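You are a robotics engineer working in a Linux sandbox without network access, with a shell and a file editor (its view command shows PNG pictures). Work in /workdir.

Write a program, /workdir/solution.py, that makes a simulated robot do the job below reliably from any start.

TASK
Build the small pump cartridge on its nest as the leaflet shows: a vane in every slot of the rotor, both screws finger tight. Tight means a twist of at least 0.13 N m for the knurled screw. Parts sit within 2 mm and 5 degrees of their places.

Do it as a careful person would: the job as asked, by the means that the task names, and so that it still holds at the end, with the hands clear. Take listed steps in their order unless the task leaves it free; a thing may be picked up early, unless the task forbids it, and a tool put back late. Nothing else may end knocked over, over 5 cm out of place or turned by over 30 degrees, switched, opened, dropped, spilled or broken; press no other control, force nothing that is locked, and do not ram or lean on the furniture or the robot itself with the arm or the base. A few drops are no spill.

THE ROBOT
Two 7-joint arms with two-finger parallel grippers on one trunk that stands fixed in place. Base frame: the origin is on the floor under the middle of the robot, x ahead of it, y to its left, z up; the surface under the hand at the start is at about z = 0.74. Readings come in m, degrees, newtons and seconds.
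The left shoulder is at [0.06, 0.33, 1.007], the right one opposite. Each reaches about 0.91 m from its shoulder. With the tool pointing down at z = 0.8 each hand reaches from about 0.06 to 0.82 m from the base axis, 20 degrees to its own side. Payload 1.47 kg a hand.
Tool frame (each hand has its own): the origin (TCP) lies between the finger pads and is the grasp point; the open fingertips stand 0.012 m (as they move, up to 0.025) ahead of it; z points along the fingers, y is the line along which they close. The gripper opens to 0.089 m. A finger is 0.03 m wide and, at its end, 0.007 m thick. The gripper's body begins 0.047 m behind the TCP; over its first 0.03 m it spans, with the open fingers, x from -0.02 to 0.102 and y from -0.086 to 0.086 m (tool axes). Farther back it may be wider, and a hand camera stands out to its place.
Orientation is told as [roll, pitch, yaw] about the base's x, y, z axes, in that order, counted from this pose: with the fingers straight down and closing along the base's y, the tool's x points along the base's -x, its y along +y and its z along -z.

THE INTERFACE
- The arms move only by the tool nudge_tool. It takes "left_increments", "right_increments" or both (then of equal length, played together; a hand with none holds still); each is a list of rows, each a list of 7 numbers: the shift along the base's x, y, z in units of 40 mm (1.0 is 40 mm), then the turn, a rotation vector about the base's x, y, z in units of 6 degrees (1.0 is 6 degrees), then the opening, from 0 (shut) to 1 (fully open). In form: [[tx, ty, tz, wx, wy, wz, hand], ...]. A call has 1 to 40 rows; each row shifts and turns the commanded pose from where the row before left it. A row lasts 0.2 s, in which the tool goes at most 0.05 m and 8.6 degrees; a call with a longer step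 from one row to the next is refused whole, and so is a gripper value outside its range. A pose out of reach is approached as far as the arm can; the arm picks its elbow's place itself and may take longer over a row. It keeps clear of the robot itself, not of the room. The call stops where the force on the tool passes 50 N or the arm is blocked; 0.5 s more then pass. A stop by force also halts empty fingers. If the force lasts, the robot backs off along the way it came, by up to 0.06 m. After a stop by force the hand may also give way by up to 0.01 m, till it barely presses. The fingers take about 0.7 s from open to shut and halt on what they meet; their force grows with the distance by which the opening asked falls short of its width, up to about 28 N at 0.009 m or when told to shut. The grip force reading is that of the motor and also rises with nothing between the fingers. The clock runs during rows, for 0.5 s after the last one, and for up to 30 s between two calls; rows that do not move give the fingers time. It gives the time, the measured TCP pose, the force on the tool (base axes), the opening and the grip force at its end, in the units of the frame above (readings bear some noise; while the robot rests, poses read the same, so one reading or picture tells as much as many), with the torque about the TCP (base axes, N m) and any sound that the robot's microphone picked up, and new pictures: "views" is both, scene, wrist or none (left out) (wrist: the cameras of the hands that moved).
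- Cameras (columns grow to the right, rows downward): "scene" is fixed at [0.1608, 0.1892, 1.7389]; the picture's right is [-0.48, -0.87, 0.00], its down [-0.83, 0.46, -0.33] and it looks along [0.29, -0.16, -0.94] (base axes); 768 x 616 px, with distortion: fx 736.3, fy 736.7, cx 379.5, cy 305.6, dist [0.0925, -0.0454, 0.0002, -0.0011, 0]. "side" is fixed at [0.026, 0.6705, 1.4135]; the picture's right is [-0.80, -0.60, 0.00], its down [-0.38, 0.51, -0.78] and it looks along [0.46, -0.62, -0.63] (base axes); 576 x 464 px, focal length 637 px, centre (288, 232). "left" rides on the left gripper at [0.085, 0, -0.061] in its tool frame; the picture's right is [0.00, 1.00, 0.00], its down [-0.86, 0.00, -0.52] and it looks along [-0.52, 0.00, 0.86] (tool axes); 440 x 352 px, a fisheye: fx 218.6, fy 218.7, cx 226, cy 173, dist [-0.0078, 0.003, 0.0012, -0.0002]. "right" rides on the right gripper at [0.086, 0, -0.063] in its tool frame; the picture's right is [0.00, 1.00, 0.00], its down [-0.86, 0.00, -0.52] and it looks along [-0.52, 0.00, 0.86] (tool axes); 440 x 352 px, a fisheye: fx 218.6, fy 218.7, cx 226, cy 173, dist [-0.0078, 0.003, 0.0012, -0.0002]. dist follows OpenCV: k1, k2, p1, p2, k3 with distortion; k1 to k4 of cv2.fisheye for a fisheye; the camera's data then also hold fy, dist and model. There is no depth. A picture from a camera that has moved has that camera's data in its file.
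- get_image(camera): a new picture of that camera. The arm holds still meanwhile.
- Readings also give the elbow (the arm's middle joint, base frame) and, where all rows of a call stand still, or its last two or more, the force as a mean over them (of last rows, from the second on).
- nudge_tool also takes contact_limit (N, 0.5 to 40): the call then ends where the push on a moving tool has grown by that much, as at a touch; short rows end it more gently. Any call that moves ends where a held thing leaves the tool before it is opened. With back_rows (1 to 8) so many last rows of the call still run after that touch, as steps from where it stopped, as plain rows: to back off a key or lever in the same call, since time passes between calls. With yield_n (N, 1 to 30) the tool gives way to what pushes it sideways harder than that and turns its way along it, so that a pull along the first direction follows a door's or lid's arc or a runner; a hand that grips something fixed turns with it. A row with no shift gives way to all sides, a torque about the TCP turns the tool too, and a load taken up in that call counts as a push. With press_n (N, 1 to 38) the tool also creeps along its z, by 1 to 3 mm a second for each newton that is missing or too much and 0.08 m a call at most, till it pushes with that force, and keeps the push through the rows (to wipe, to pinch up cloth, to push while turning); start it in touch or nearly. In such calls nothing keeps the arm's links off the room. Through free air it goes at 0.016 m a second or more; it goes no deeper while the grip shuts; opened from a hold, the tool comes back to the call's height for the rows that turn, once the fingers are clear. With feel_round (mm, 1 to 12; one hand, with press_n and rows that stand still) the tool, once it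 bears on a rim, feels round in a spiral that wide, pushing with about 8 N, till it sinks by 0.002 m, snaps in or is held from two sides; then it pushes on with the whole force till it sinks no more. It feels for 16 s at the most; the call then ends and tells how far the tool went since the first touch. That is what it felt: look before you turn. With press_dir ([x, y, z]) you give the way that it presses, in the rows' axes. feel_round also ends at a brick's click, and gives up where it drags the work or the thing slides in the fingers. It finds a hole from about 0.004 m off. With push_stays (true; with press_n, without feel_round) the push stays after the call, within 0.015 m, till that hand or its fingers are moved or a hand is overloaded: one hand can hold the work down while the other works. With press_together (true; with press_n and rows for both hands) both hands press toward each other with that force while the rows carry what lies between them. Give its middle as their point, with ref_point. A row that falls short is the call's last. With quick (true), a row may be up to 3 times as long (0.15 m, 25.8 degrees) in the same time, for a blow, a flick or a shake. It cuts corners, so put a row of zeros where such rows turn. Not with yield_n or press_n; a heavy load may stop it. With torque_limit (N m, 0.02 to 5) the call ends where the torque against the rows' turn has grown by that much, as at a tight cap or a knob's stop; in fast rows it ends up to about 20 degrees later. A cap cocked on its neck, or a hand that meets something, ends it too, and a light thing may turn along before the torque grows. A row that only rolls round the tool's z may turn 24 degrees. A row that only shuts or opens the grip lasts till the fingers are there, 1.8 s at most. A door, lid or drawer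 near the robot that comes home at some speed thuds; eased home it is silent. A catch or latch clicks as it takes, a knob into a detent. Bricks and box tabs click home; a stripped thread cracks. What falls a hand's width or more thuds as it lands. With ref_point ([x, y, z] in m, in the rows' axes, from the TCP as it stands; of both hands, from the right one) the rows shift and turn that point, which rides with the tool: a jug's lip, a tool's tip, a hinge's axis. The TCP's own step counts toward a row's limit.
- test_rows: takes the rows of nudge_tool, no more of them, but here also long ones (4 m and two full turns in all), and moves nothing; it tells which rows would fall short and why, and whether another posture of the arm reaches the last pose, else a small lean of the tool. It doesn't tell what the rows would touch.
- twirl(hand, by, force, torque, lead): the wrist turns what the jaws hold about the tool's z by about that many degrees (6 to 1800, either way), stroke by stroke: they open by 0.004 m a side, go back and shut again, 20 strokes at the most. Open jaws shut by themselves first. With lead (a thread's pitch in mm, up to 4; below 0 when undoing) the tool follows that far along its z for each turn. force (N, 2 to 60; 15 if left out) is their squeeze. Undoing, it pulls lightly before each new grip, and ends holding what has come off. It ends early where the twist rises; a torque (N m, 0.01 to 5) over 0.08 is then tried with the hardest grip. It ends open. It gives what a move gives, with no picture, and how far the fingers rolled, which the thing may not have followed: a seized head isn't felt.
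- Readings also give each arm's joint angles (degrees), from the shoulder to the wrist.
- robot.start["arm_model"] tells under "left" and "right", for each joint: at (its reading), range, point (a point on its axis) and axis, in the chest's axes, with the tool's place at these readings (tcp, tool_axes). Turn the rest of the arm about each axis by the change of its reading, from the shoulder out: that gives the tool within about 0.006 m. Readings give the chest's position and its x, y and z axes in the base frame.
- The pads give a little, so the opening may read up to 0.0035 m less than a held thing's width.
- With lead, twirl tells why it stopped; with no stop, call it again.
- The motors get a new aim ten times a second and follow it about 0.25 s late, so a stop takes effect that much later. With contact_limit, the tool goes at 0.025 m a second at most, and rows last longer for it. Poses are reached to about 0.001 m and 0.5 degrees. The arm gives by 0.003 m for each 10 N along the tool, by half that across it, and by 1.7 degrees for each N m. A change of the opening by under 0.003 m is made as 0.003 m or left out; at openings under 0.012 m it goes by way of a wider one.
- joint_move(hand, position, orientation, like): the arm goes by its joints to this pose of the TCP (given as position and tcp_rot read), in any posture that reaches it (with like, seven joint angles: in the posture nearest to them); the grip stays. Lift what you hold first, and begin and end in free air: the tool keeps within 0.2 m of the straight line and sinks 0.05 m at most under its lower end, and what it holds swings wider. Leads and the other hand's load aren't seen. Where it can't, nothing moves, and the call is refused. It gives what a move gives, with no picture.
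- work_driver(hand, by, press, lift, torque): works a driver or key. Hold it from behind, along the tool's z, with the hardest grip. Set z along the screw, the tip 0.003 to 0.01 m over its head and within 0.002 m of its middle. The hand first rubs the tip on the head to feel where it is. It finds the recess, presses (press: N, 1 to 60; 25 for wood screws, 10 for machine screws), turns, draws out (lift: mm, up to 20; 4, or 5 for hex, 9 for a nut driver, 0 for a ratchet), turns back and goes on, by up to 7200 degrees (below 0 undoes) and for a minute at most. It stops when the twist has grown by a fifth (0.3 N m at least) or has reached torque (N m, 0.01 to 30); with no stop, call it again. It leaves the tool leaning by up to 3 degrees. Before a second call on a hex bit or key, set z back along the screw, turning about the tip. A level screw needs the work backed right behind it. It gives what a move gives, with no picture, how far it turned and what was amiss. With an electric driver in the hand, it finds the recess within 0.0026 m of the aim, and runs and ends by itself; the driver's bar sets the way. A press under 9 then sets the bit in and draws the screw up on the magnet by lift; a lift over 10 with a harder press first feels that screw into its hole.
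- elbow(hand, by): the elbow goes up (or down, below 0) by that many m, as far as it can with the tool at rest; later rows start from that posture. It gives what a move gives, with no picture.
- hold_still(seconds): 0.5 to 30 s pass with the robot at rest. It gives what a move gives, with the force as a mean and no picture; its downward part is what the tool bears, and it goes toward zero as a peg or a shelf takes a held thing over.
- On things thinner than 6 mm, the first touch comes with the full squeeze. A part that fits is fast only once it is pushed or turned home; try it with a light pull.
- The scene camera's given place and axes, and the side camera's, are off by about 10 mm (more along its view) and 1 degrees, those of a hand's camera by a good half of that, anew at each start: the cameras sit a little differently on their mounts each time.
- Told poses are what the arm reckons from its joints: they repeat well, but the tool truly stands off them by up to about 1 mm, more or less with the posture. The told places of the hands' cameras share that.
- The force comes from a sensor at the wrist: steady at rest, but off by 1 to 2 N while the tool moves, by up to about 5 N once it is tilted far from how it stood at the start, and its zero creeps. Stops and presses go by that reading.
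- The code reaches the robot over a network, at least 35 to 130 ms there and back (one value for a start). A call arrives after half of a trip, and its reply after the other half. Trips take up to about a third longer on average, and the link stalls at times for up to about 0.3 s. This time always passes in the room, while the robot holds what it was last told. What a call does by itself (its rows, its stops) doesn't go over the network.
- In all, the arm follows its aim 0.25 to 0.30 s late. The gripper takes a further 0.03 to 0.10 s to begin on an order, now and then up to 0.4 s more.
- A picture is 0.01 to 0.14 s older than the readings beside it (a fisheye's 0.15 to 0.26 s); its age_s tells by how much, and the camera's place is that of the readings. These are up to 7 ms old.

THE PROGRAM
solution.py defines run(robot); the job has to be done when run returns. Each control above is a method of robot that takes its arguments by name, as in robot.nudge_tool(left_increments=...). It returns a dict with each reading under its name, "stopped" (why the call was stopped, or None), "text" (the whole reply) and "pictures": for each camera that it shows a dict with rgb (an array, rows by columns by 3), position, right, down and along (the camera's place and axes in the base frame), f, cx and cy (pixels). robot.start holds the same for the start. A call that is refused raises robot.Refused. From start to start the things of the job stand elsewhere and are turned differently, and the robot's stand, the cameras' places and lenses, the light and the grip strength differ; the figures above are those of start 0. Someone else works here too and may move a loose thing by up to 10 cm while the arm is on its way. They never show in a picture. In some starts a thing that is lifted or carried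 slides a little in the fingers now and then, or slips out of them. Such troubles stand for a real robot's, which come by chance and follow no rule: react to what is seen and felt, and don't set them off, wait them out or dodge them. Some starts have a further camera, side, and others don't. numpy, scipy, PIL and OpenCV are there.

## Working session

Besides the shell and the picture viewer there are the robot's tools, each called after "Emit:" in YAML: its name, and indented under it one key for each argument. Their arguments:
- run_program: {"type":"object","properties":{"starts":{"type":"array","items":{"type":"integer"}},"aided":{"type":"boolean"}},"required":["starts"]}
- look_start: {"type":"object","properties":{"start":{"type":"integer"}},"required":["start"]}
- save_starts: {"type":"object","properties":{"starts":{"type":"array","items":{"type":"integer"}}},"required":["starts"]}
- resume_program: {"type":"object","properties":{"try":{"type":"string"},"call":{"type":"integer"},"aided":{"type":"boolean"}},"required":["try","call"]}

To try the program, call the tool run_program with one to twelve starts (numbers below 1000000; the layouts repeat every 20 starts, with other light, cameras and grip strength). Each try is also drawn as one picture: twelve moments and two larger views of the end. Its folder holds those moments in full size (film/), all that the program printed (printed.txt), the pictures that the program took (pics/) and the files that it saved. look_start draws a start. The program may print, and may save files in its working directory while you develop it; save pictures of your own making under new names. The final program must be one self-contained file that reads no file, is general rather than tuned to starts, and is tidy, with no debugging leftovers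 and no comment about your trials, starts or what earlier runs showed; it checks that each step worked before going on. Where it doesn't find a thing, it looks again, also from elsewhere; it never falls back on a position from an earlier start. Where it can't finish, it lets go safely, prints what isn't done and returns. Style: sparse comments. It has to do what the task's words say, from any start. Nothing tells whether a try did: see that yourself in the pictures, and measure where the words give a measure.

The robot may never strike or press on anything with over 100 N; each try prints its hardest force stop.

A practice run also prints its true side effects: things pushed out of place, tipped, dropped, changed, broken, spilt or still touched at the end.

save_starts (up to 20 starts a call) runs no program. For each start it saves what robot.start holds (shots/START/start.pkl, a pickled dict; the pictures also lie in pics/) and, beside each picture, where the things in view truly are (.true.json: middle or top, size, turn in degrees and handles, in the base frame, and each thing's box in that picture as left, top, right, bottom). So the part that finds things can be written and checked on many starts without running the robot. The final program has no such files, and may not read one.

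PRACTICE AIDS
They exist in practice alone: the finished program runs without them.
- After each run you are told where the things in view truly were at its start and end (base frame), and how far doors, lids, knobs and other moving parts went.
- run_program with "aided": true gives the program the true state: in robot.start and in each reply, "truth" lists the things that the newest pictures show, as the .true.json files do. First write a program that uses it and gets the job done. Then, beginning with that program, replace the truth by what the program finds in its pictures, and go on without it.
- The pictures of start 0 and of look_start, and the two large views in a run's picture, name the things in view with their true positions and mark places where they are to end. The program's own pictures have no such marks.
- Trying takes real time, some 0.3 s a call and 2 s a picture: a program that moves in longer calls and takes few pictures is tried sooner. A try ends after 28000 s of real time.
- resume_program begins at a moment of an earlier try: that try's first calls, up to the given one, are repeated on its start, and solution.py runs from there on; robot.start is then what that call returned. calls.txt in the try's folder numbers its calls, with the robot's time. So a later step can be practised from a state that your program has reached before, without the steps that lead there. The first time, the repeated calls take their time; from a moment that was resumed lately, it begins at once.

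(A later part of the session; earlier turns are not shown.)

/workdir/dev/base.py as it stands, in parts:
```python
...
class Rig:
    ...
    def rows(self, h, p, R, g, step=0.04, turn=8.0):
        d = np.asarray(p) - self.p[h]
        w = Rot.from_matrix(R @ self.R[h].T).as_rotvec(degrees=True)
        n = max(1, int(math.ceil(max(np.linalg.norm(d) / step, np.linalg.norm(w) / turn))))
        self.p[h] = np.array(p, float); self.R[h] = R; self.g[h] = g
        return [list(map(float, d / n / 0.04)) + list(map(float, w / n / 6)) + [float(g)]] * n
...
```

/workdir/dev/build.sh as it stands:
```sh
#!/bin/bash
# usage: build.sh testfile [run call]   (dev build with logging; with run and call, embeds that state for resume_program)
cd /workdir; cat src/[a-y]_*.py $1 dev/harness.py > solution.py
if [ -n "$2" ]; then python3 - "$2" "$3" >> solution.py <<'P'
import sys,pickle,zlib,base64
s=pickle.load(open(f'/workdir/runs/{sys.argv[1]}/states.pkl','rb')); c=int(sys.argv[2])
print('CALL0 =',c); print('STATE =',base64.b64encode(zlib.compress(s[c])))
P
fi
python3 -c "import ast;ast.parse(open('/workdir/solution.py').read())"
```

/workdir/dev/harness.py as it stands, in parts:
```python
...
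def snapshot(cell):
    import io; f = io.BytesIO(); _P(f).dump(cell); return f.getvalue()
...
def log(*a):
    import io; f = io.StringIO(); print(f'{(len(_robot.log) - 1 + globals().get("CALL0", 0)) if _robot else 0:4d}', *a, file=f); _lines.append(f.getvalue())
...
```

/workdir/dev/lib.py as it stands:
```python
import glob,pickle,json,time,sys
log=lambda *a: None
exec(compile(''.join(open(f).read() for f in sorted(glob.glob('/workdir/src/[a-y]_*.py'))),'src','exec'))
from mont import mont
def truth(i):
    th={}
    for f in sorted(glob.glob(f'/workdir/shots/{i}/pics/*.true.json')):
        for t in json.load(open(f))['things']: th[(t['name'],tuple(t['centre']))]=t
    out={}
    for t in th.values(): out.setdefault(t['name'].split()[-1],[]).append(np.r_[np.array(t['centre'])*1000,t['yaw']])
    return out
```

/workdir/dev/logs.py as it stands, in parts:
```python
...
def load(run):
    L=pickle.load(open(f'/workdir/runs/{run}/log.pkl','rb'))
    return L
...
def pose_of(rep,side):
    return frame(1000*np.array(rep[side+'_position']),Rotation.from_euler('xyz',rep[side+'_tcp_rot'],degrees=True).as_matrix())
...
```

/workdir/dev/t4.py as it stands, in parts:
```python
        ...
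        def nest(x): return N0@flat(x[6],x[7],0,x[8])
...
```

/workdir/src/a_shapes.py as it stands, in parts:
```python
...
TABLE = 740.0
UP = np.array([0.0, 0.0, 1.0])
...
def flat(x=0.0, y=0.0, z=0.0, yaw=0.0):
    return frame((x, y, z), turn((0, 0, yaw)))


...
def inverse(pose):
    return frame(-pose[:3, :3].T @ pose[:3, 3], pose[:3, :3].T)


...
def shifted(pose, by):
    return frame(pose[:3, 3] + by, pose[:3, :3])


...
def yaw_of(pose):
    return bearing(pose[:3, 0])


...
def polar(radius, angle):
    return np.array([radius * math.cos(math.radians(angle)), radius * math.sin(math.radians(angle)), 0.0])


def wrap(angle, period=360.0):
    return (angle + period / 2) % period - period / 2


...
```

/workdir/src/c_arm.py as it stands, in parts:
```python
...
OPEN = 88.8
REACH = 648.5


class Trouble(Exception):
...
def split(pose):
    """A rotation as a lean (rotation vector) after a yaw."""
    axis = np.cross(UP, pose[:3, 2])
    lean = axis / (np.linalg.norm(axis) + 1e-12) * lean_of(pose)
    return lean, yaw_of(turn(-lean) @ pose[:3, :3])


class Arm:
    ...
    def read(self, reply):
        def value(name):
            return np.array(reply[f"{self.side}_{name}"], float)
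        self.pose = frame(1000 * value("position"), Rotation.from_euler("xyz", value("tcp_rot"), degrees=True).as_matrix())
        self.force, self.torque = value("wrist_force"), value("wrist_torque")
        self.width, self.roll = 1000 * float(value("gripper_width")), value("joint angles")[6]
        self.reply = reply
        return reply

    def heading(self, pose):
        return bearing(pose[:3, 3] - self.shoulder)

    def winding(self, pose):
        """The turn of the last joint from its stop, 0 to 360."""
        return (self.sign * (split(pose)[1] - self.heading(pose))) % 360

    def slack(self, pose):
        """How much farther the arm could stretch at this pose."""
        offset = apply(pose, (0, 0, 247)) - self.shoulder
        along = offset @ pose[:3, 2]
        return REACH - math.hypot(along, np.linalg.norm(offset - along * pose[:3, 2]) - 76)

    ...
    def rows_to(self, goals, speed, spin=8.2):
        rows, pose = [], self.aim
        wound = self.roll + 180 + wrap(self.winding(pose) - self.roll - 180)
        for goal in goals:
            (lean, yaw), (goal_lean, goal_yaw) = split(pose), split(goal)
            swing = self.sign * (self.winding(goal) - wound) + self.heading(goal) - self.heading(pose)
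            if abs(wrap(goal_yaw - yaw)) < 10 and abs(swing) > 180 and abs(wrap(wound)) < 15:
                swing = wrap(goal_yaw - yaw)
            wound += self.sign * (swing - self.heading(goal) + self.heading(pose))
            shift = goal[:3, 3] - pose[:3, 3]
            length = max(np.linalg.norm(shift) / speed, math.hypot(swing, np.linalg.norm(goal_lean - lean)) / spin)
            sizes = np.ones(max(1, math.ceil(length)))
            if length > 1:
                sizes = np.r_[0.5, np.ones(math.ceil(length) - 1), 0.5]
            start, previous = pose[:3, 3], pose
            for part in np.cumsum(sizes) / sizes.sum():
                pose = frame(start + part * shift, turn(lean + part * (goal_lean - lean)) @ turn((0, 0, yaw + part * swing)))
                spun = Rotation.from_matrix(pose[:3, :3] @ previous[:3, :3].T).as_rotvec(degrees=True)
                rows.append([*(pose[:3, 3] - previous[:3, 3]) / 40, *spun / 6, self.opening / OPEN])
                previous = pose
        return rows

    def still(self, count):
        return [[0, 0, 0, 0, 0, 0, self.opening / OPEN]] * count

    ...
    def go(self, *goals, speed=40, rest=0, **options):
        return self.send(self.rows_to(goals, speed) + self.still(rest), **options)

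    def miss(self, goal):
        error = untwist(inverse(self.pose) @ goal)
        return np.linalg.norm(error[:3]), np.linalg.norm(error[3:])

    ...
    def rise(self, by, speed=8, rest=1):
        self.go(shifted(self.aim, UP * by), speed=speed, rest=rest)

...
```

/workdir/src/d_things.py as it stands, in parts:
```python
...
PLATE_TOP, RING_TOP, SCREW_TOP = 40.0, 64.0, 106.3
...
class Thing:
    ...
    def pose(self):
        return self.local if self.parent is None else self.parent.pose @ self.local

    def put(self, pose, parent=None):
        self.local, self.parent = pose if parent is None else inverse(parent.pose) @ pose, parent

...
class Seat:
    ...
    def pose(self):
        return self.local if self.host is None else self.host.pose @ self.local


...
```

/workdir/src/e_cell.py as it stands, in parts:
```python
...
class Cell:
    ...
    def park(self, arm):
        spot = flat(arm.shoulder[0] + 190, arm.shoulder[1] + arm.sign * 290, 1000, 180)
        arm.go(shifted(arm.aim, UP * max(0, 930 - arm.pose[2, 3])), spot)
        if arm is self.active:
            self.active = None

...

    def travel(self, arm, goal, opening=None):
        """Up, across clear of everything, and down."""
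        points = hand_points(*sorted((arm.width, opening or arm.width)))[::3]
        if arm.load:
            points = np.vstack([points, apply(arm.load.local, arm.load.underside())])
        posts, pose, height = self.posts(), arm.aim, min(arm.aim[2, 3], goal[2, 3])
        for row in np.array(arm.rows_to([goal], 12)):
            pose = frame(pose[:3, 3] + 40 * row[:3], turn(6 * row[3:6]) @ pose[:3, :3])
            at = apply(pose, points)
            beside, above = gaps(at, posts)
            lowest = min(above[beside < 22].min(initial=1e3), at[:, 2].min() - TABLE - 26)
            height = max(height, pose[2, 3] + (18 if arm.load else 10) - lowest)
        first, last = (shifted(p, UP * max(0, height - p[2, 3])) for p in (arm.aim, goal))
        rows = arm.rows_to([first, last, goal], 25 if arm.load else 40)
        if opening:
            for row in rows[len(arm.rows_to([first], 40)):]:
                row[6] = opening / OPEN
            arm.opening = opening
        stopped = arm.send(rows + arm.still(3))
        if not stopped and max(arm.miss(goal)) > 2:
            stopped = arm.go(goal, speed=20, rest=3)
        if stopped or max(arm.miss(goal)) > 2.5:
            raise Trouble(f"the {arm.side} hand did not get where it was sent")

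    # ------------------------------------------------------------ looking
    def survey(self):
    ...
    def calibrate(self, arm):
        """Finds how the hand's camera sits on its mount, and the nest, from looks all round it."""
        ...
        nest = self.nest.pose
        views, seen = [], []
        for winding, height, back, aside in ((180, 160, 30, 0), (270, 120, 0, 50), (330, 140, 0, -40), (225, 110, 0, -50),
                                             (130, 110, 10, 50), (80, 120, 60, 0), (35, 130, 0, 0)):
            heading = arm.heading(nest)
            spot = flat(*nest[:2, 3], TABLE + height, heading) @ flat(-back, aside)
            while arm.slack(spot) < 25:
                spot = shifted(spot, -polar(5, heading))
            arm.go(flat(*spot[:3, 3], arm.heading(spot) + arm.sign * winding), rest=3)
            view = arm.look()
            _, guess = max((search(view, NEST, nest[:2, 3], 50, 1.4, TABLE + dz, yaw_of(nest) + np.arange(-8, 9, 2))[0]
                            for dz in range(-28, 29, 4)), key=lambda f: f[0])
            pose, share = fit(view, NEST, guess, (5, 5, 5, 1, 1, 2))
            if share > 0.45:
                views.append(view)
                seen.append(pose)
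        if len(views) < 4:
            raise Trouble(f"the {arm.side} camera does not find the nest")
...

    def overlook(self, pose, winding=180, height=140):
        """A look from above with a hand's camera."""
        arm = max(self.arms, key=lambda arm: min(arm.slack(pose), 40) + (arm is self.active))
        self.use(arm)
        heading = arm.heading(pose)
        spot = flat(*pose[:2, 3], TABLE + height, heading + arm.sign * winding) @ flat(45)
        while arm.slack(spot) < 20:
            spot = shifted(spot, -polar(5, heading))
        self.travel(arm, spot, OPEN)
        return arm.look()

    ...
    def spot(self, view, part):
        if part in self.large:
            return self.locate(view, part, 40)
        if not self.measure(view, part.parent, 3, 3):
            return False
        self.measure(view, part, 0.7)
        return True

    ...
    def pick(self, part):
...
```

View /workdir/v/a.png

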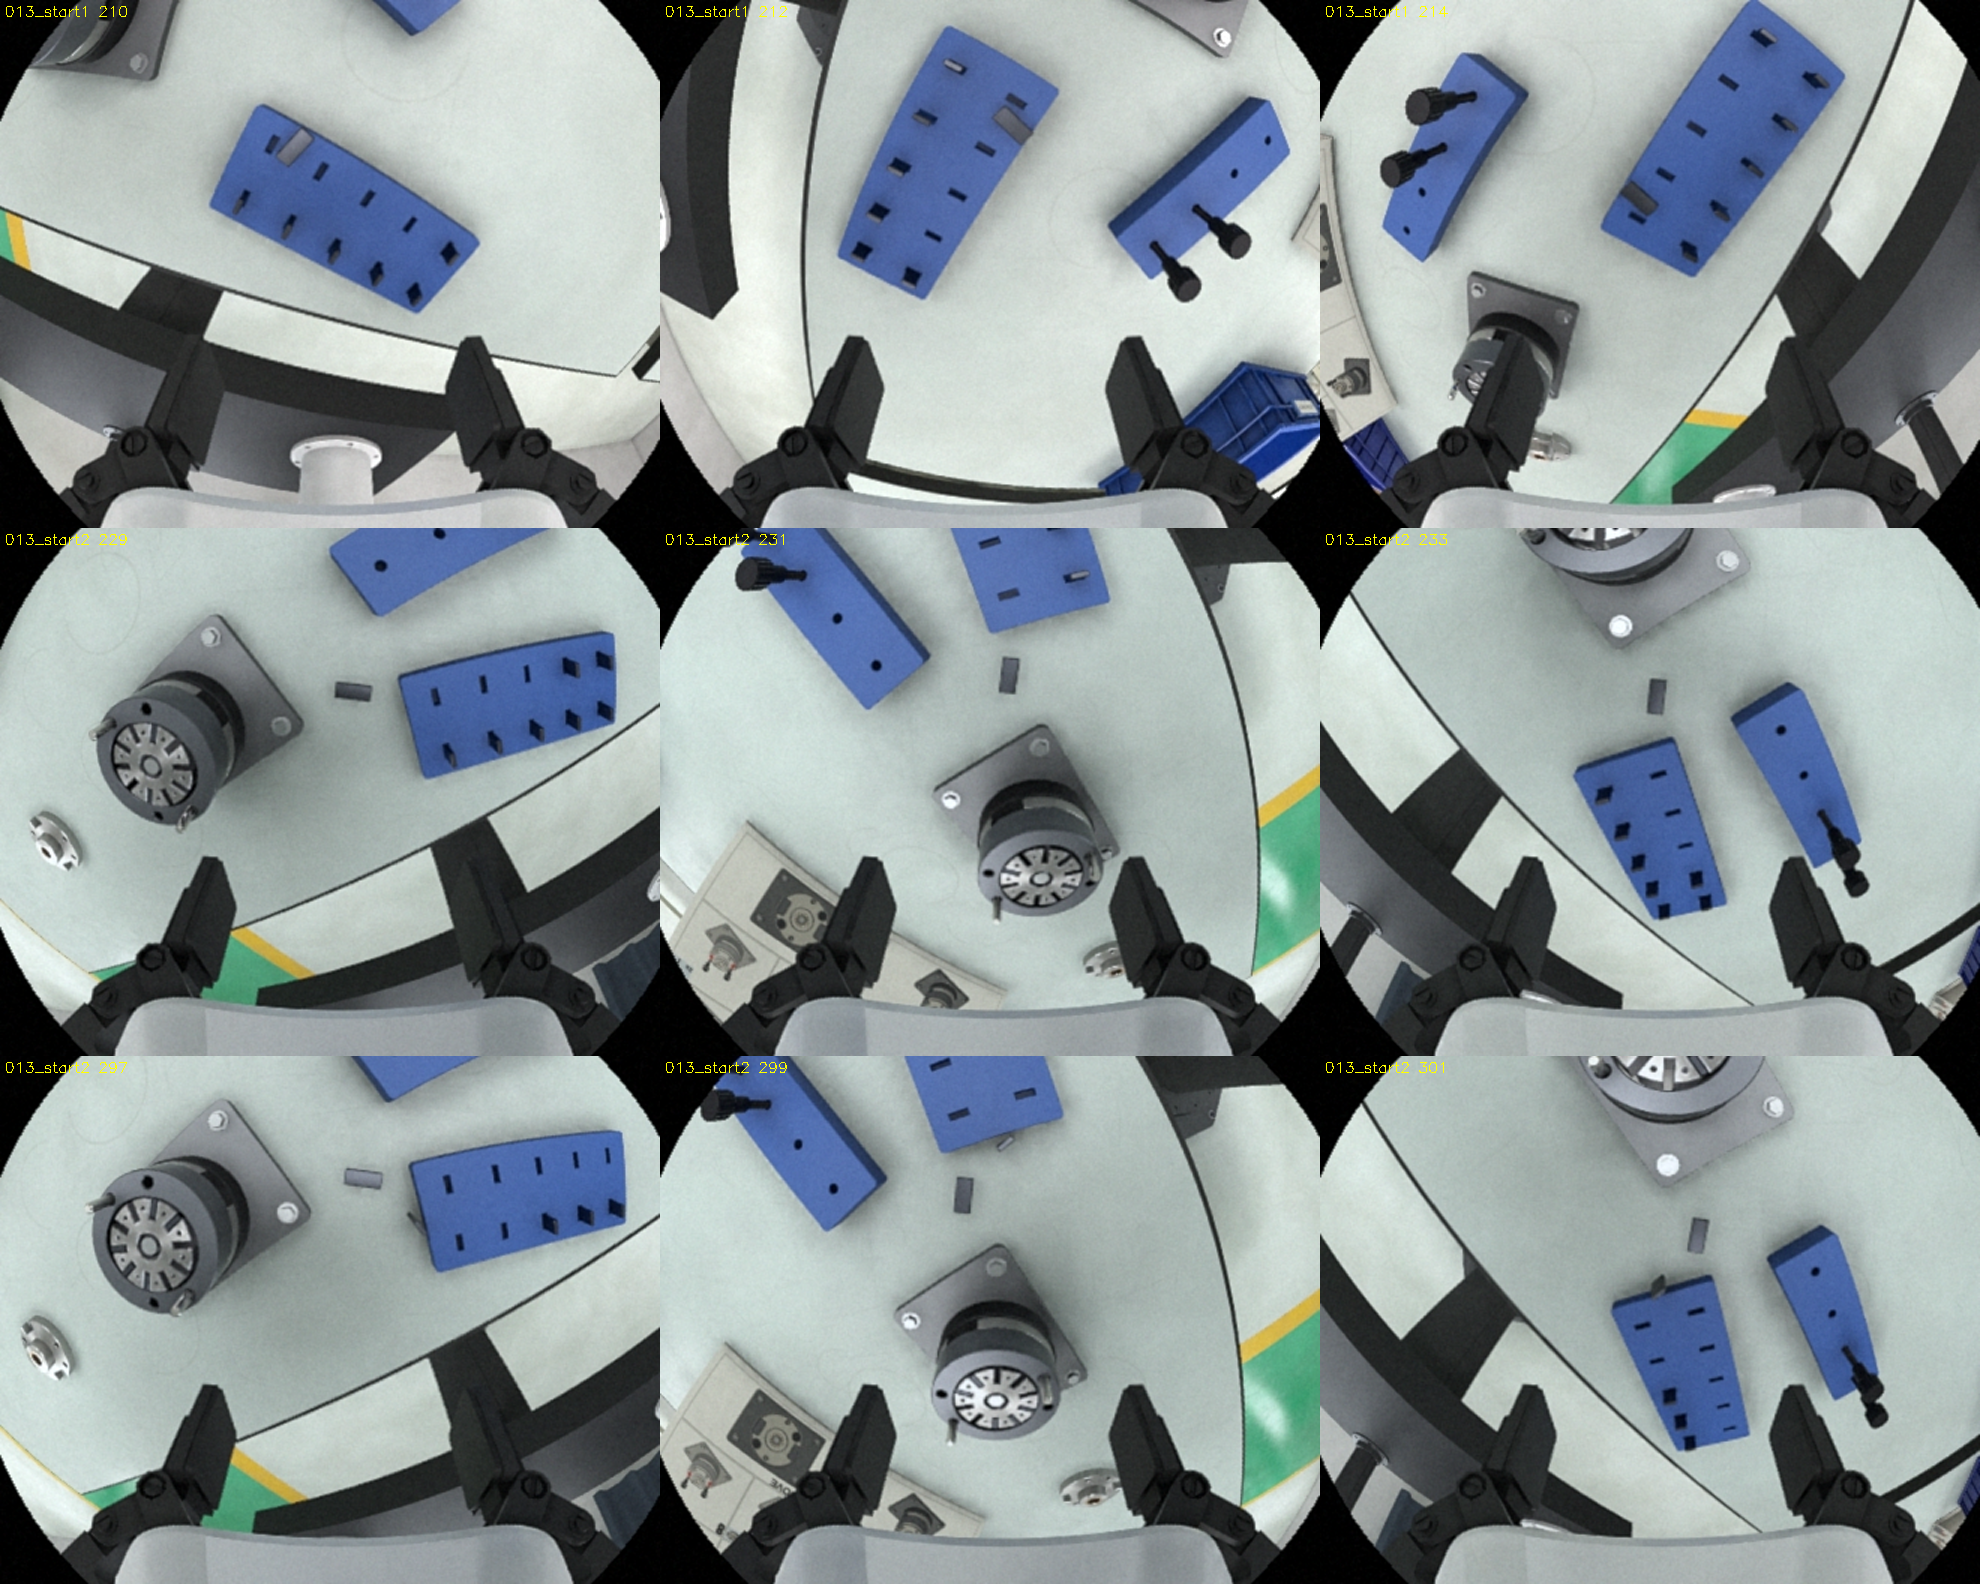

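View /workdir/v/b.png

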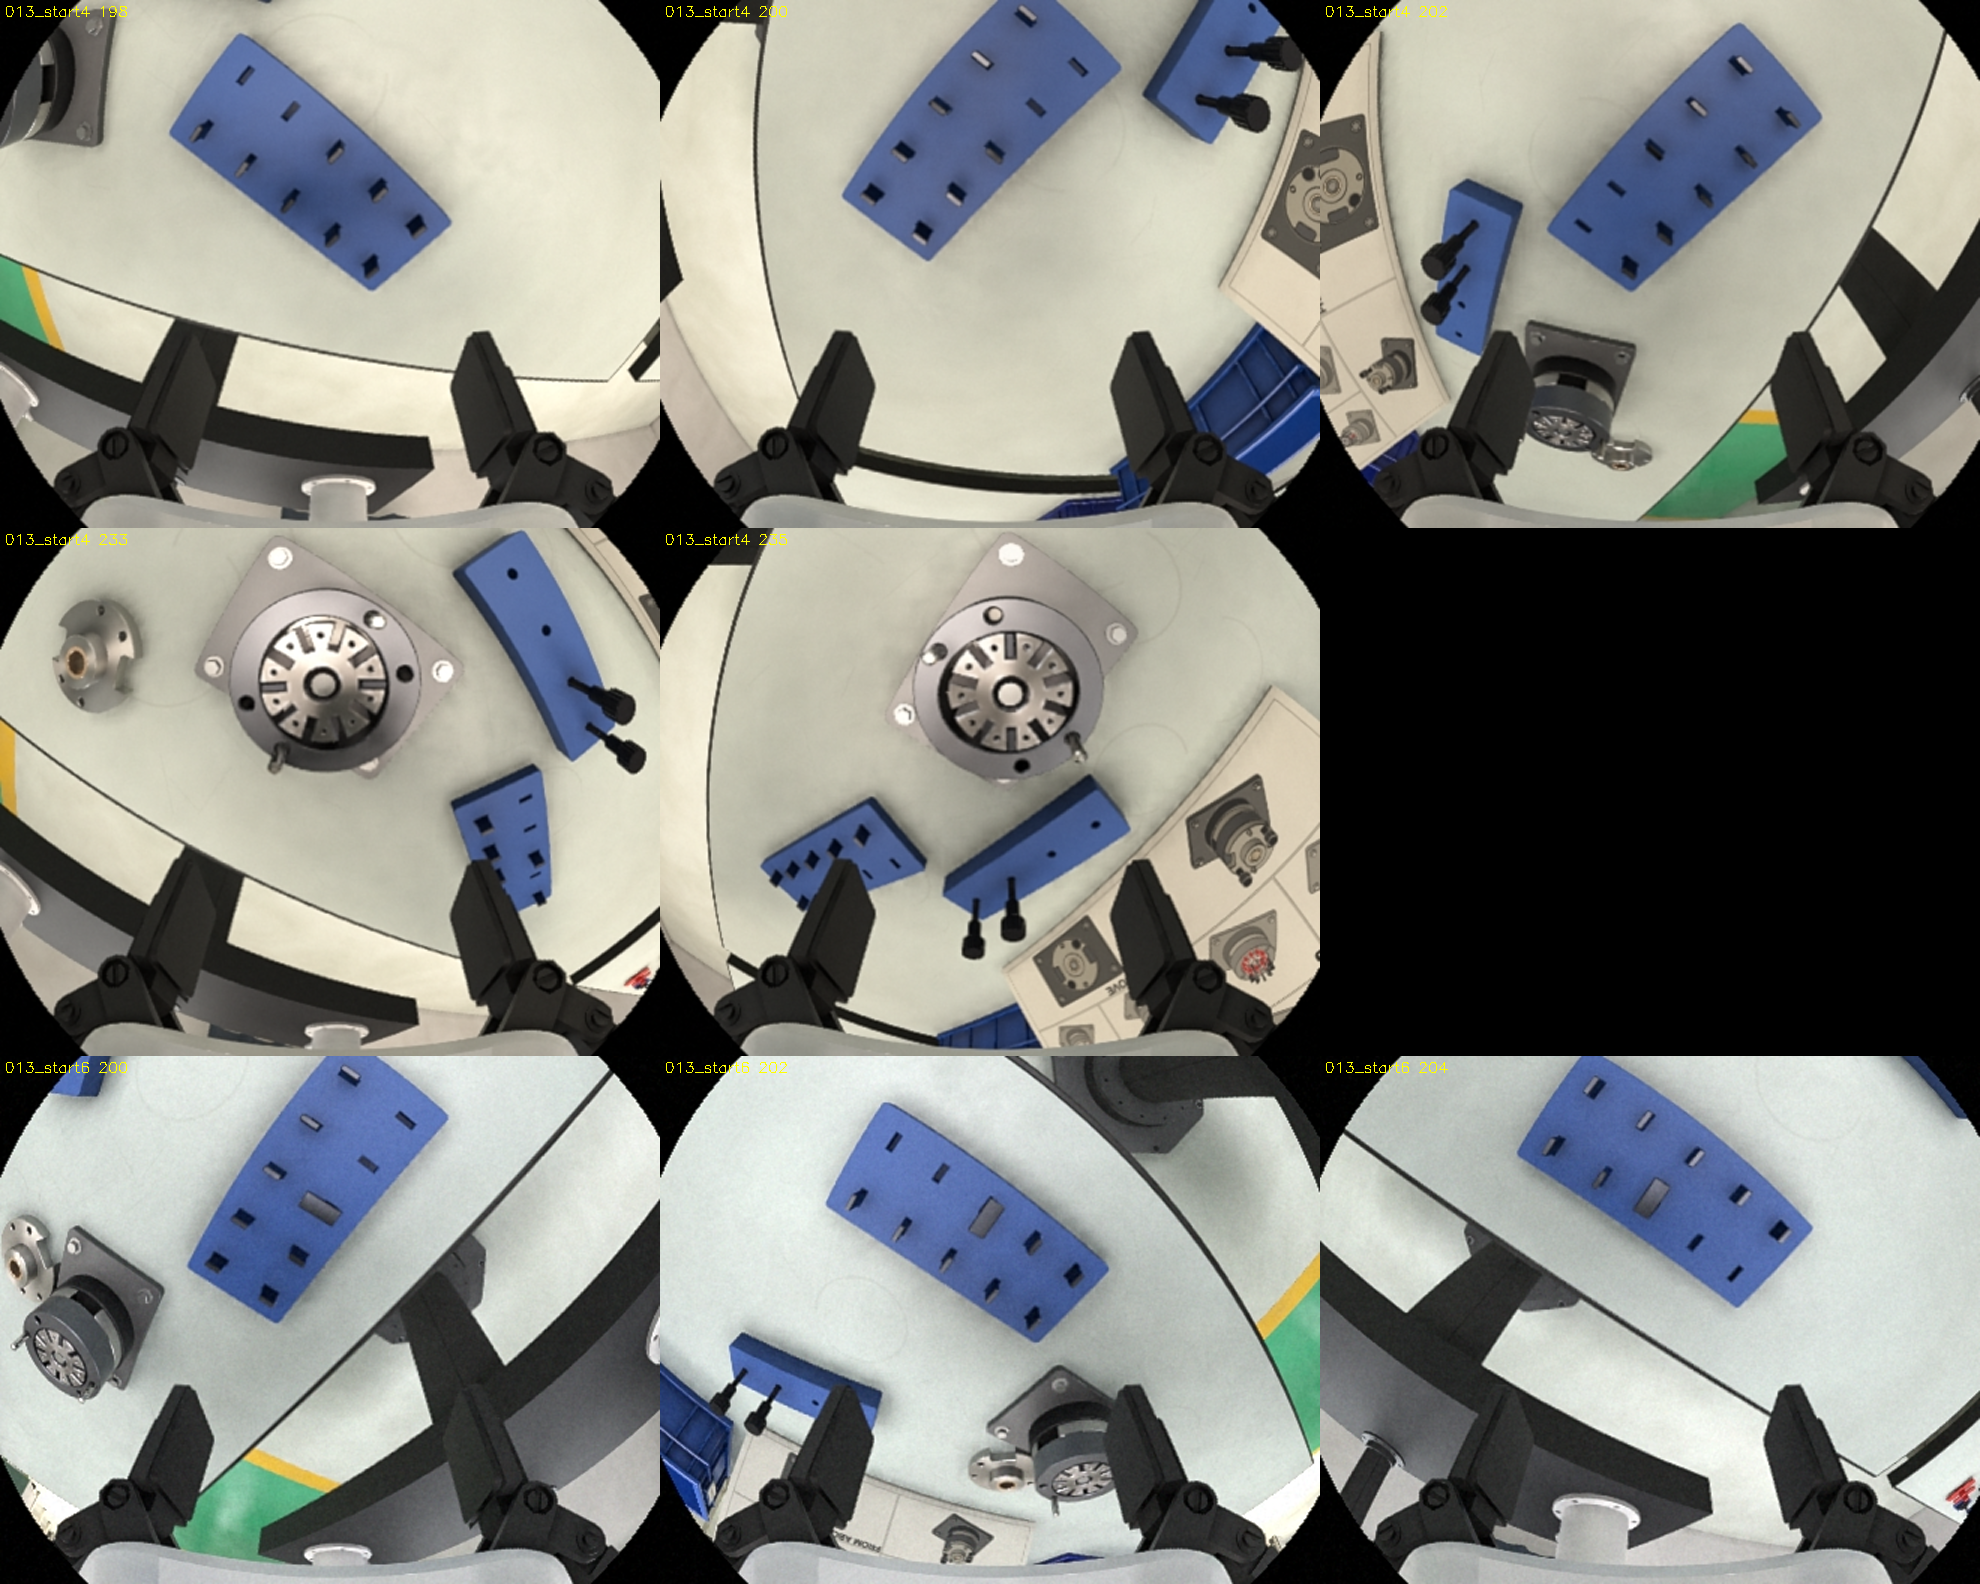

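```bash
cd /workdir/dev; sed -n '/^ 205/,$p' ../runs/013_start4/log.txt | cut -c1-150 | head -24; python3 - <<'E'
from logs import *
L=load('013_start4')
for i in (211,212,213,214,235,236,237):
    n,kw,r=L[i]
    if 'right_position' not in r: continue
    h=pose_of(r,'right'); rows=np.array(kw.get('right_increments'))
    print(i,n,len(rows),rows[:,:3].sum(0)*40,rows[:,3:6].sum(0)*6,h[:3,3],r['right_tcp_rot'],r['right_joint angles'],r['stopped']); print('    ',r['text'].split('chest axes')[1][50:400])
print(L[0][2]['arm_model']['right']['range'],L[0][2]['arm_model']['right']['point'])
E
```

```text
 205 TROUBLE gave up a vane fell
 205 # fit_part vane t None
 205 plan vane ('right', 14.0, 180, 0, 0, 7.3, 5.2, 40, 127)
 207 measure vane tray 1.0 [ 0.36 -0.19 -0.19] 
 207 measure vane 0.59 [ 0.29  0.01 -0.03] 
 210 grip 3.6 [-0.3 -0.7 -0.2] [ 0.23  0.39  0.28  0.1  -0.1  -0.06]
 213 TROUBLE the right hand did not get where it was sent
 215 measure vane tray 1.0 [ 0.19 -0.04  0.22] 
 218 over [ 0.38  0.18 10.1  -0.18] [-0.2 -0.7 -0.6]
 220 down 0 [-0.6  -0.09  3.2  -0.18] [-0.3 -0.6 -0.3]
 221 seated [-0.51 -0.27 -0.4  -0.18] [-2.  -1.1  3.4]
 223 # fit_part vane t 499.4
 223 plan vane ('right', 12.0, 180, 0, 0, 7.3, 5.2, 40, 127)
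 225 measure vane tray 1.0 [-0.21  0.05 -0.07] 
 225 measure vane 0.64 [0.08 0.48 0.06] 
 228 grip 3.6 [-0.2 -0.8 -0.2] [ 0.21 -0.07  0.18 -0.1  -0.1  -0.27]
 230    STOP stopped in row 16 (right hand): the held thing left the tool; the commanded pose is now the measured one
 230 TROUBLE the vane slipped out of the fingers
 230 # find_dropped  vane t 513.0
 231 dropped at [596.   42.4 866.4] [{'name': 'small vane', 'centre': [0.576, -0.109, 0.757], 'size': [0.011, 0.004, 0.024], 'yaw': -27.0, 'tilt': 0, 
 237 TROUBLE gave up the right hand did not get where it was sent
 237 Traceback (most recent call last):
  File "solution.py", line 1068, in build
    return self.fit_part(part)
211 nudge_tool 7 [ 0.   0.  19.8] [ 0. -0.  0.] [ 564.6 -217.3  799.6] [0.2, -0.1, -27.4] [126.8, -78.3, -91.5, 111.2, -79.6, 84.3, -95.3] None
     0]]
212 nudge_tool 21 [ 36.04 288.73  53.52] [ -0.11  -0.   -62.55] [597.3  41.7 866.2] [0.2, -0.2, -83.1] [175.3, -74.7, -93.9, 69.1, -74.7, 92.0, -32.7] None
     0.0, 1.0]]
213 nudge_tool 6 [  3.2  29.3 -12.9] [ 0.09  0.21 -6.8 ] [596.7  42.4 866.3] [0.2, -0.2, -83.6] [175.4, -76.9, -90.8, 68.9, -77.8, 94.0, -31.8] None
     0]]
214 nudge_tool 20 [ -32.08 -260.34  -64.2 ] [-0.02  0.24 56.26] [ 564.6 -218.7  802.1] [0.0, -0.1, -27.3] [126.8, -84.8, -87.1, 110.9, -84.3, 90.9, -94.7] None
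     0]]
236 nudge_tool 28 [-51.46  74.02  -0.1 ] [  -0.06    0.02 -179.99] [599.2  38.7 880.2] [-0.3, 0.0, -138.8] [175.5, -77.0, -88.5, 67.5, -78.2, 96.2, 22.5] None
     0]]
237 nudge_tool 16 [-28.99  40.9   -0.2 ] [ -0.39  -0.01 -96.38] [597.8  39.4 880.7] [-0.2, 0.0, -145.7] [175.4, -73.8, -93.0, 68.0, -73.7, 93.3, 29.2] None
     0]]
[[-175.0, 175.0], [-116.0, 118.0], [-175.0, 175.0], [-3.0, 181.0], [-175.0, 175.0], [-95.0, 178.0], [-175.0, 175.0]] [[0.06, -0.33, 0.0], [0.06, -0.33, 0.0], [0.0653, -0.5162, 0.2261], [0.1063, -0.4904, 0.2464], [0.3772, -0.2907, 0.3466], [0.3772, -0.2907, 0.3466], [0.4327, -0.2388, 0.2496]]
```

```bash
cd /workdir/dev; cat > joints.py <<'E'
from logs import *
for run in sys.argv[1:]:
    L=load(run)
    for s in ('left','right'):
        J=np.array([r[s+'_joint angles'] for n,kw,r in L if s+'_joint angles' in r and (s+'_increments' in kw or n=='start')])
        print(run,s,'min',J.min(0).round().astype(int),'max',J.max(0).round().astype(int))
E
python3 joints.py 013_start{1,2,3,4,5,6,8,9,10,11,12,13} 011_start{0,14,15}; python3 - <<'E'
from logs import *
L=load('013_start4')
print(L[0][2]['arm_model']['right']); print(L[0][2]['arm_model']['left'])
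last=None
for i,(n,kw,r) in enumerate(L):
    if 'right_increments' in kw:
        h=pose_of(r,'right')
        if last is None or np.linalg.norm(h[:3,3]-last)>100: print(i,h[:3,3].round(),round(yaw_of(h)),r['right_joint angles'],r['right_elbow']); last=h[:3,3]
E
```

```text
013_start1 left min [ -41  -27  -21   81  -42   43 -145] max [ 30  56  60 136   0  71 154]
013_start1 right min [-159  -63  -30   64  -43   25 -153] max [ 40  56 140 161  53  89 153]
013_start2 left min [ -39  -39 -153   47  -43   28 -168] max [ 95  67  52 137  69  82 145]
013_start2 right min [ -71  -41  -48   41  -42   52 -139] max [ 81  64  51 136  25  87 140]
013_start3 left min [ -64  -34  -40   86  -33   31 -151] max [ 61  44  53 136  12  87 145]
013_start3 right min [ -37  -43 -155   62  -41   30 -139] max [152  67  37 145  63  90 140]
013_start4 left min [ -37  -34  -38   87  -29   31 -154] max [ 39  43  43 136  12  73 147]
013_start4 right min [ -22  -87  -94   44  -87   40 -144] max [176  67  39 136  34 104 135]
013_start5 left min [ -24  -44  -50   49  -32   32 -154] max [ 57  64  39 136  28  80 145]
013_start5 right min [ -33  -41  -48   45  -30   58 -139] max [ 77  61  16 135  28  84 138]
013_start6 left min [ -22  -75  -65   62  -54   32 -150] max [ 87  61  42 135  46 105 149]
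013_start6 right min [ -35  -45  -51   75  -33   51 -140] max [ 82  44  19 135  25  86 137]
013_start8 left min [-136  -65  -14   57  -46   39 -155] max [ 40  60 155 136  50  82 151]
013_start8 right min [ -50  -45  -48   42  -36   37 -148] max [ 74  65  37 136  28  97 150]
013_start9 left min [ -35  -28  -23   57  -51   28 -142] max [ 43  67  62 136   1  80 152]
013_start9 right min [ -33  -53  -50   91  -32   45 -138] max [ 74  36  42 136  20 101 171]
013_start10 left min [ -48  -36  -43   72  -37   29 -139] max [ 62  57  42 136  15  85 141]
013_start10 right min [ -63  -41  -49   45  -45   39 -139] max [ 81  63  58 136  24  82 140]
013_start11 left min [ -83  -31  -33   86  -38   29 -142] max [ 33  49  56 135  11  81 152]
013_start11 right min [ -32  -53  -52   85  -37   32 -140] max [ 74  44  17 136  27 100 135]
013_start12 left min [ -23  -30  -31   92  -22   22 -146] max [ 42  34  52 152  12  79 152]
013_start12 right min [ -47  -42  -48  109  -30   25 -142] max [ 76  29  53 163  36  96 143]
013_start13 left min [  -9  -56 -119  103  -51   28 -139] max [166  30  32 136   4  89 147]
013_start13 right min [ -88  -46  -48   54  -44   30 -141] max [ 76  66 117 146  48  95 166]
011_start0 left min [ -33  -50  -53   78  -38   28 -158] max [ 69  50  59 139  17  84 153]
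011_start0 right min [ -39  -41  -67   89  -30   39 -139] max [ 87  38  33 135  38  85 140]
011_start14 left min [ -51  -28  -25   48  -36   47 -141] max [ 40  67  42 136   6  78 147]
011_start14 right min [ -84  -27  -29   57  -39   33 -150] max [ 43  58  52 136  22  78 162]
011_start15 left min [ -28  -38  -54   60  -26   32 -158] max [ 62  68  23 135  52  87 139]
011_start15 right min [ -32  -41  -50   44  -29   46 -142] max [ 83  63  24 136  26  78 139]
{'at': [91.63, -39.48, -52.55, 110.07, -30.48, 95.65, -136.87], 'range': [[-175.0, 175.0], [-116.0, 118.0], [-175.0, 175.0], [-3.0, 181.0], [-175.0, 175.0], [-95.0, 178.0], [-175.0, 175.0]], 'point': [[0.06, -0.33, 0.0], [0.06, -0.33, 0.0], [0.0653, -0.5162, 0.2261], [0.1063, -0.4904, 0.2464], [0.3772, -0.2907, 0.3466], [0.3772, -0.2907, 0.3466], [0.4327, -0.2388, 0.2496]], 'axis': [[0.0, 0.0, 1.0], [-0.9996, -0.0285, 0.0], [0.0181, -0.6356, 0.7718], [-0.6253, 0.5951, 0.5048], [0.7266, 0.68, 0.0984], [-0.6833, 0.7301, 0.0], [0.0, 0.0, -1.0]], 'slides': [False, False, False, False, False, False, False], 'tcp': [0.4327, -0.2388, 0.0998], 'tool_axes': [[-1.0, 0.0005, 0.0], [0.0005, 1.0, 0.0], [0.0, 0.0, -1.0]]}
{'at': [38.77, -16.11, -14.79, 126.07, -4.35, 69.57, -153.95], 'range': [[-175.0, 175.0], [-116.0, 118.0], [-175.0, 175.0], [-3.0, 181.0], [-175.0, 175.0], [-95.0, 178.0], [-175.0, 175.0]], 'point': [[0.06, 0.33, 0.0], [0.06, 0.33, 0.0], [-0.0034, 0.3809, 0.2815], [0.043, 0.3608, 0.2956], [0.3582, 0.2133, 0.2486], [0.3582, 0.2133, 0.2486], [0.4265, 0.1799, 0.1516]], 'axis': [[0.0, 0.0, -1.0], [0.6262, 0.7797, 0.0], [0.2164, -0.1738, -0.9607], [0.4143, 0.9074, -0.0708], [-0.842, 0.4116, 0.3487], [0.4393, 0.8983, 0.0003], [-0.0004, -0.0001, 1.0]], 'slides': [False, False, False, False, False, False, False], 'tcp': [0.4266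, 0.1799, 0.0018], 'tool_axes': [[-1.0, 0.0001, -0.0004], [0.0001, 1.0, 0.0001], [0.0004, 0.0001, -1.0]]}
2 [ 250. -620. 1002.] 180 [12.0, -47.2, -51.6, 132.9, -35.6, 82.7, -23.3] [-0.1197, -0.4099, 1.2299]
4 [588.  38. 900.] -145 [48.2, 39.1, -19.6, 74.8, 13.2, 68.0, -6.9] [0.2219, -0.1749, 1.2028]
18 [ 250. -618. 1000.] 180 [-22.2, -29.8, -29.0, 135.6, -14.5, 71.5, -43.0] [-0.0472, -0.314, 1.2841]
64 [653. -72. 880.] -157 [16.8, 39.8, 9.8, 75.4, -7.0, 65.3, 4.1] [0.2749, -0.2559, 1.1991]
69 [709.   1. 829.] -3 [15.8, 64.6, 29.8, 45.6, -31.7, 70.6, -138.9] [0.326, -0.228, 1.0911]
73 [562.  50. 846.] 10 [8.3, 40.8, 38.4, 89.7, -33.0, 55.6, -133.3] [0.276, -0.2651, 1.2019]
87 [702. -38. 849.] 78 [30.1, 59.8, -13.3, 46.1, 11.9, 75.0, 122.7] [0.307, -0.1999, 1.11]
95 [636.  50. 844.] 90 [39.3, 53.7, -11.1, 57.5, 9.4, 69.7, 119.1] [0.273, -0.169, 1.1391]
109 [ 249. -621.  999.] -180 [13.9, -49.2, -52.8, 132.9, -37.2, 83.8, -22.3] [-0.1249, -0.4191, 1.2221]
157 [ 516. -190.  879.] -163 [53.3, 9.6, -37.4, 122.9, 7.6, 49.9, -5.8] [0.1391, -0.2769, 1.289]
159 [ 610. -128.  818.] -27 [29.9, 32.5, -11.4, 98.4, 7.8, 49.9, -137.9] [0.2391, -0.239, 1.2271]
165 [613.  32. 853.] -54 [41.6, 45.1, -12.9, 71.4, 10.0, 64.5, -97.8] [0.25, -0.177, 1.1779]
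176 [ 597. -157.  818.] 153 [54.4, 36.3, -42.6, 103.2, 30.5, 52.6, 25.2] [0.208, -0.1841, 1.2201]
182 [588.  67. 853.] 126 [61.8, 51.7, -41.1, 70.2, 33.7, 69.6, 74.3] [0.2099, -0.1221, 1.1579]
190 [ 580. -188.  818.] -27 [29.4, 24.8, -15.3, 111.2, 8.8, 45.1, -143.7] [0.2139, -0.259, 1.2521]
204 [ 250. -620. 1000.] 180 [34.5, -73.5, -54.6, 130.1, -53.6, 103.8, -5.4] [-0.14, -0.52, 1.119]
206 [ 566. -218.  818.] -27 [126.7, -76.9, -89.7, 110.5, -77.7, 85.6, -95.8] [0.2731, -0.5269, 1.0739]
212 [597.  42. 866.] -83 [175.3, -74.7, -93.9, 69.1, -74.7, 92.0, -32.7] [0.347, -0.3009, 1.0811]
214 [ 565. -219.  802.] -27 [126.8, -84.8, -87.1, 110.9, -84.3, 90.9, -94.7] [0.277, -0.532, 1.0359]
230 [596.  42. 866.] -84 [175.3, -76.5, -91.4, 68.9, -76.8, 93.7, -31.8] [0.349, -0.3011, 1.074]
```

```bash
cd /workdir; python3 - <<'E'
p='src/c_arm.py'; s=open(p).read()
s=s.replace("""        self.width, self.roll = 1000 * float(value("gripper_width")), value("joint angles")[6]
""","""        self.width, self.joints = 1000 * float(value("gripper_width")), value("joint angles")
""")
s=s.replace("wound = self.roll + 180 + wrap(self.winding(pose) - self.roll - 180)","wound = self.joints[6] + 180 + wrap(self.winding(pose) - self.joints[6] - 180)")
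s=s.replace("""    def miss(self, goal):""","""    def twisted(self):
        return abs(self.joints[0] + self.sign * self.heading(self.pose)) > 50

    def swing(self, goal):
        \"\"\"Goes high over a goal by the joints, and arrives with the elbow up.\"\"\"
        if self.aim[2, 3] < HIGH - 5:
            self.rise(HIGH - self.aim[2, 3], 25 if self.load else 40)
        goal = shifted(goal, UP * max(0, HIGH - goal[2, 3]))
        while self.slack(goal) < 10:
            goal = shifted(goal, -polar(5, self.heading(goal)))
        like = [-self.sign * self.heading(goal), 0, 0, 100, 0, 20, self.winding(goal) - 180]
        try:
            self.read(self.robot.joint_move(hand=self.side, position=(goal[:3, 3] / 1000).tolist(), like=like,
                                            orientation=Rotation.from_matrix(goal[:3, :3]).as_euler("xyz", True).tolist()))
            self.aim, self.readings = self.pose, 1
            log("swing", self.side, self.joints.round(), self.miss(goal)[0].round(1))
        except self.robot.Refused as refusal:
            log("STOP refused", refusal)
            self.go(goal)

    def miss(self, goal):""")
s=s.replace("REACH = 648.5\n","REACH = 648.5\nHIGH = TABLE + 190\n")
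open(p,'w').write(s)
p='src/e_cell.py'; s=open(p).read()
s=s.replace("""        spot = flat(arm.shoulder[0] + 190, arm.shoulder[1] + arm.sign * 290, 1000, 180)
        arm.go(shifted(arm.aim, UP * max(0, 930 - arm.pose[2, 3])), spot)
""","""        arm.swing(flat(arm.shoulder[0] + 190, arm.shoulder[1] + arm.sign * 290, 1000, 180))
""")
s=s.replace('''    def travel(self, arm, goal, opening=None):
        """Up, across clear of everything, and down."""
''','''    def travel(self, arm, goal, opening=None):
        if not arm.load and (arm.twisted() or arm.aim[2, 3] > HIGH + 50):
            arm.swing(goal)
        for _ in range(2):
            if self.cross(arm, goal, opening):
                return
            log("STOP short", arm.miss(goal), arm.joints)
            arm.swing(goal)
        raise Trouble(f"the {arm.side} hand did not get where it was sent")

    def cross(self, arm, goal, opening):
        """Up, across clear of everything, and down."""
''')
s=s.replace('''        if stopped or max(arm.miss(goal)) > 2.5:
            raise Trouble(f"the {arm.side} hand did not get where it was sent")
''','''        return not stopped and max(arm.miss(goal)) < 2.5
''')
s=s.replace("""            arm.go(flat(*spot[:3, 3], arm.heading(spot) + arm.sign * winding), rest=3)
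""","""            spot = flat(*spot[:3, 3], arm.heading(spot) + arm.sign * winding)
            if arm.aim[2, 3] > HIGH + 50:
                arm.swing(spot)
            arm.go(spot, rest=3)
""")
s=s.replace("def overlook(self, pose, winding=180, height=140):","def overlook(self, pose, winding=180, height=140, beyond=45):").replace("heading + arm.sign * winding) @ flat(45)","heading + arm.sign * winding) @ flat(beyond)")
open(p,'w').write(s)
E
cat > dev/x6.py <<'E'

def run(robot):
    c = Cell(robot)
    rng = np.random.default_rng(int(abs(robot.start['left_position'][0]) * 1e5 + abs(robot.start['right_position'][1]) * 1e4))
    for a in c.arms: c.park(a)
    c.survey()
    for a in c.arms[::-1]: c.calibrate(a)
    def drop(part, lo=0.2, hi=1.0):
        try:
            arm, seat = c.pick(part)
            goal = shifted(seat.pose, UP * (seat.entry + 14)) @ inverse(part.local)
            send = arm.send
            def cut(rows, **k):
                arm.send = send; n = int(rng.uniform(lo, hi) * (len(rows) - 3))
                arm.opening = min(arm.width + 8, OPEN); arm.load = None
                send([list(r) for r in rows[:n]] + [[*r[:6], arm.opening / OPEN] for r in rows[n:n + 3]]); return 'cut'
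            arm.send = cut
            c.cross(arm, goal, None)
            del arm.send
        except Slipped: arm = c.active; arm.__dict__.pop('send', None); arm.load = None
        except Trouble as e:
            log('TROUBLE', e); return
        arm.send(arm.still(10))
        part.put(flat(*part.pose[:2, 3], TABLE, yaw_of(part.pose))); at = part.pose
        _robot.states[len(_robot.log) - 1] = snapshot(c); log('# drop', part.name, c.things.index(part), at[:2, 3])
        ws = (45, 135, 225, 315)
        for w in ws if arm.winding(arm.pose) < 180 else ws[::-1]:
            c.overlook(at, w, 125, 10)
        log('# seen')
        part.put(flat(0, 0, 0))
    mode = rng.integers(3); log('mode', mode)
    def build(p):
        try: c.build(p)
        except Trouble as e: log('TROUBLE gave up', e)
    build(c.plate)
    if mode == 0:
        for p in c.dowels: drop(p)
        for p in c.vanes[:4]: drop(p)
        for p in c.screws: drop(p) if False else None
        drop(c.ring); c.ring.put(flat(0, 0, 0))
        c.cover.put(c.cover.pose); drop(c.cover)
    else:
        for p in [*c.dowels, c.ring, c.rotor]: build(p)
        for k in rng.permutation(10)[:9]:
            drop(c.vanes[k], *((0.2, 1) if mode == 1 else (0.55, 1)))
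        c.cover.put(shifted(c.ring.pose, UP * 24), c.nest)
        for p in c.screws: drop(p)
    c.park(c.active); robot.get_image(camera='scene')
E
python3 - <<'E'
s=open('/workdir/dev/x6.py').read()
s=s.replace("""        for p in c.vanes[:4]: drop(p)
        for p in c.screws: drop(p) if False else None
        drop(c.ring); c.ring.put(flat(0, 0, 0))
        c.cover.put(c.cover.pose); drop(c.cover)
""","""        c.cover.put(flat(*c.nest.pose[:2, 3], TABLE + RING_TOP, 90), c.nest)
        for p in c.screws: drop(p)
        c.cover.put(cover); drop(c.ring, 0.4, 0.9); drop(c.cover, 0.4, 0.9)
""").replace("    build(c.plate)\n","    build(c.plate); cover = c.cover.pose\n")
open('/workdir/dev/x6.py','w').write(s)
E
dev/build.sh dev/x6.py
```

```text
(no output)
```

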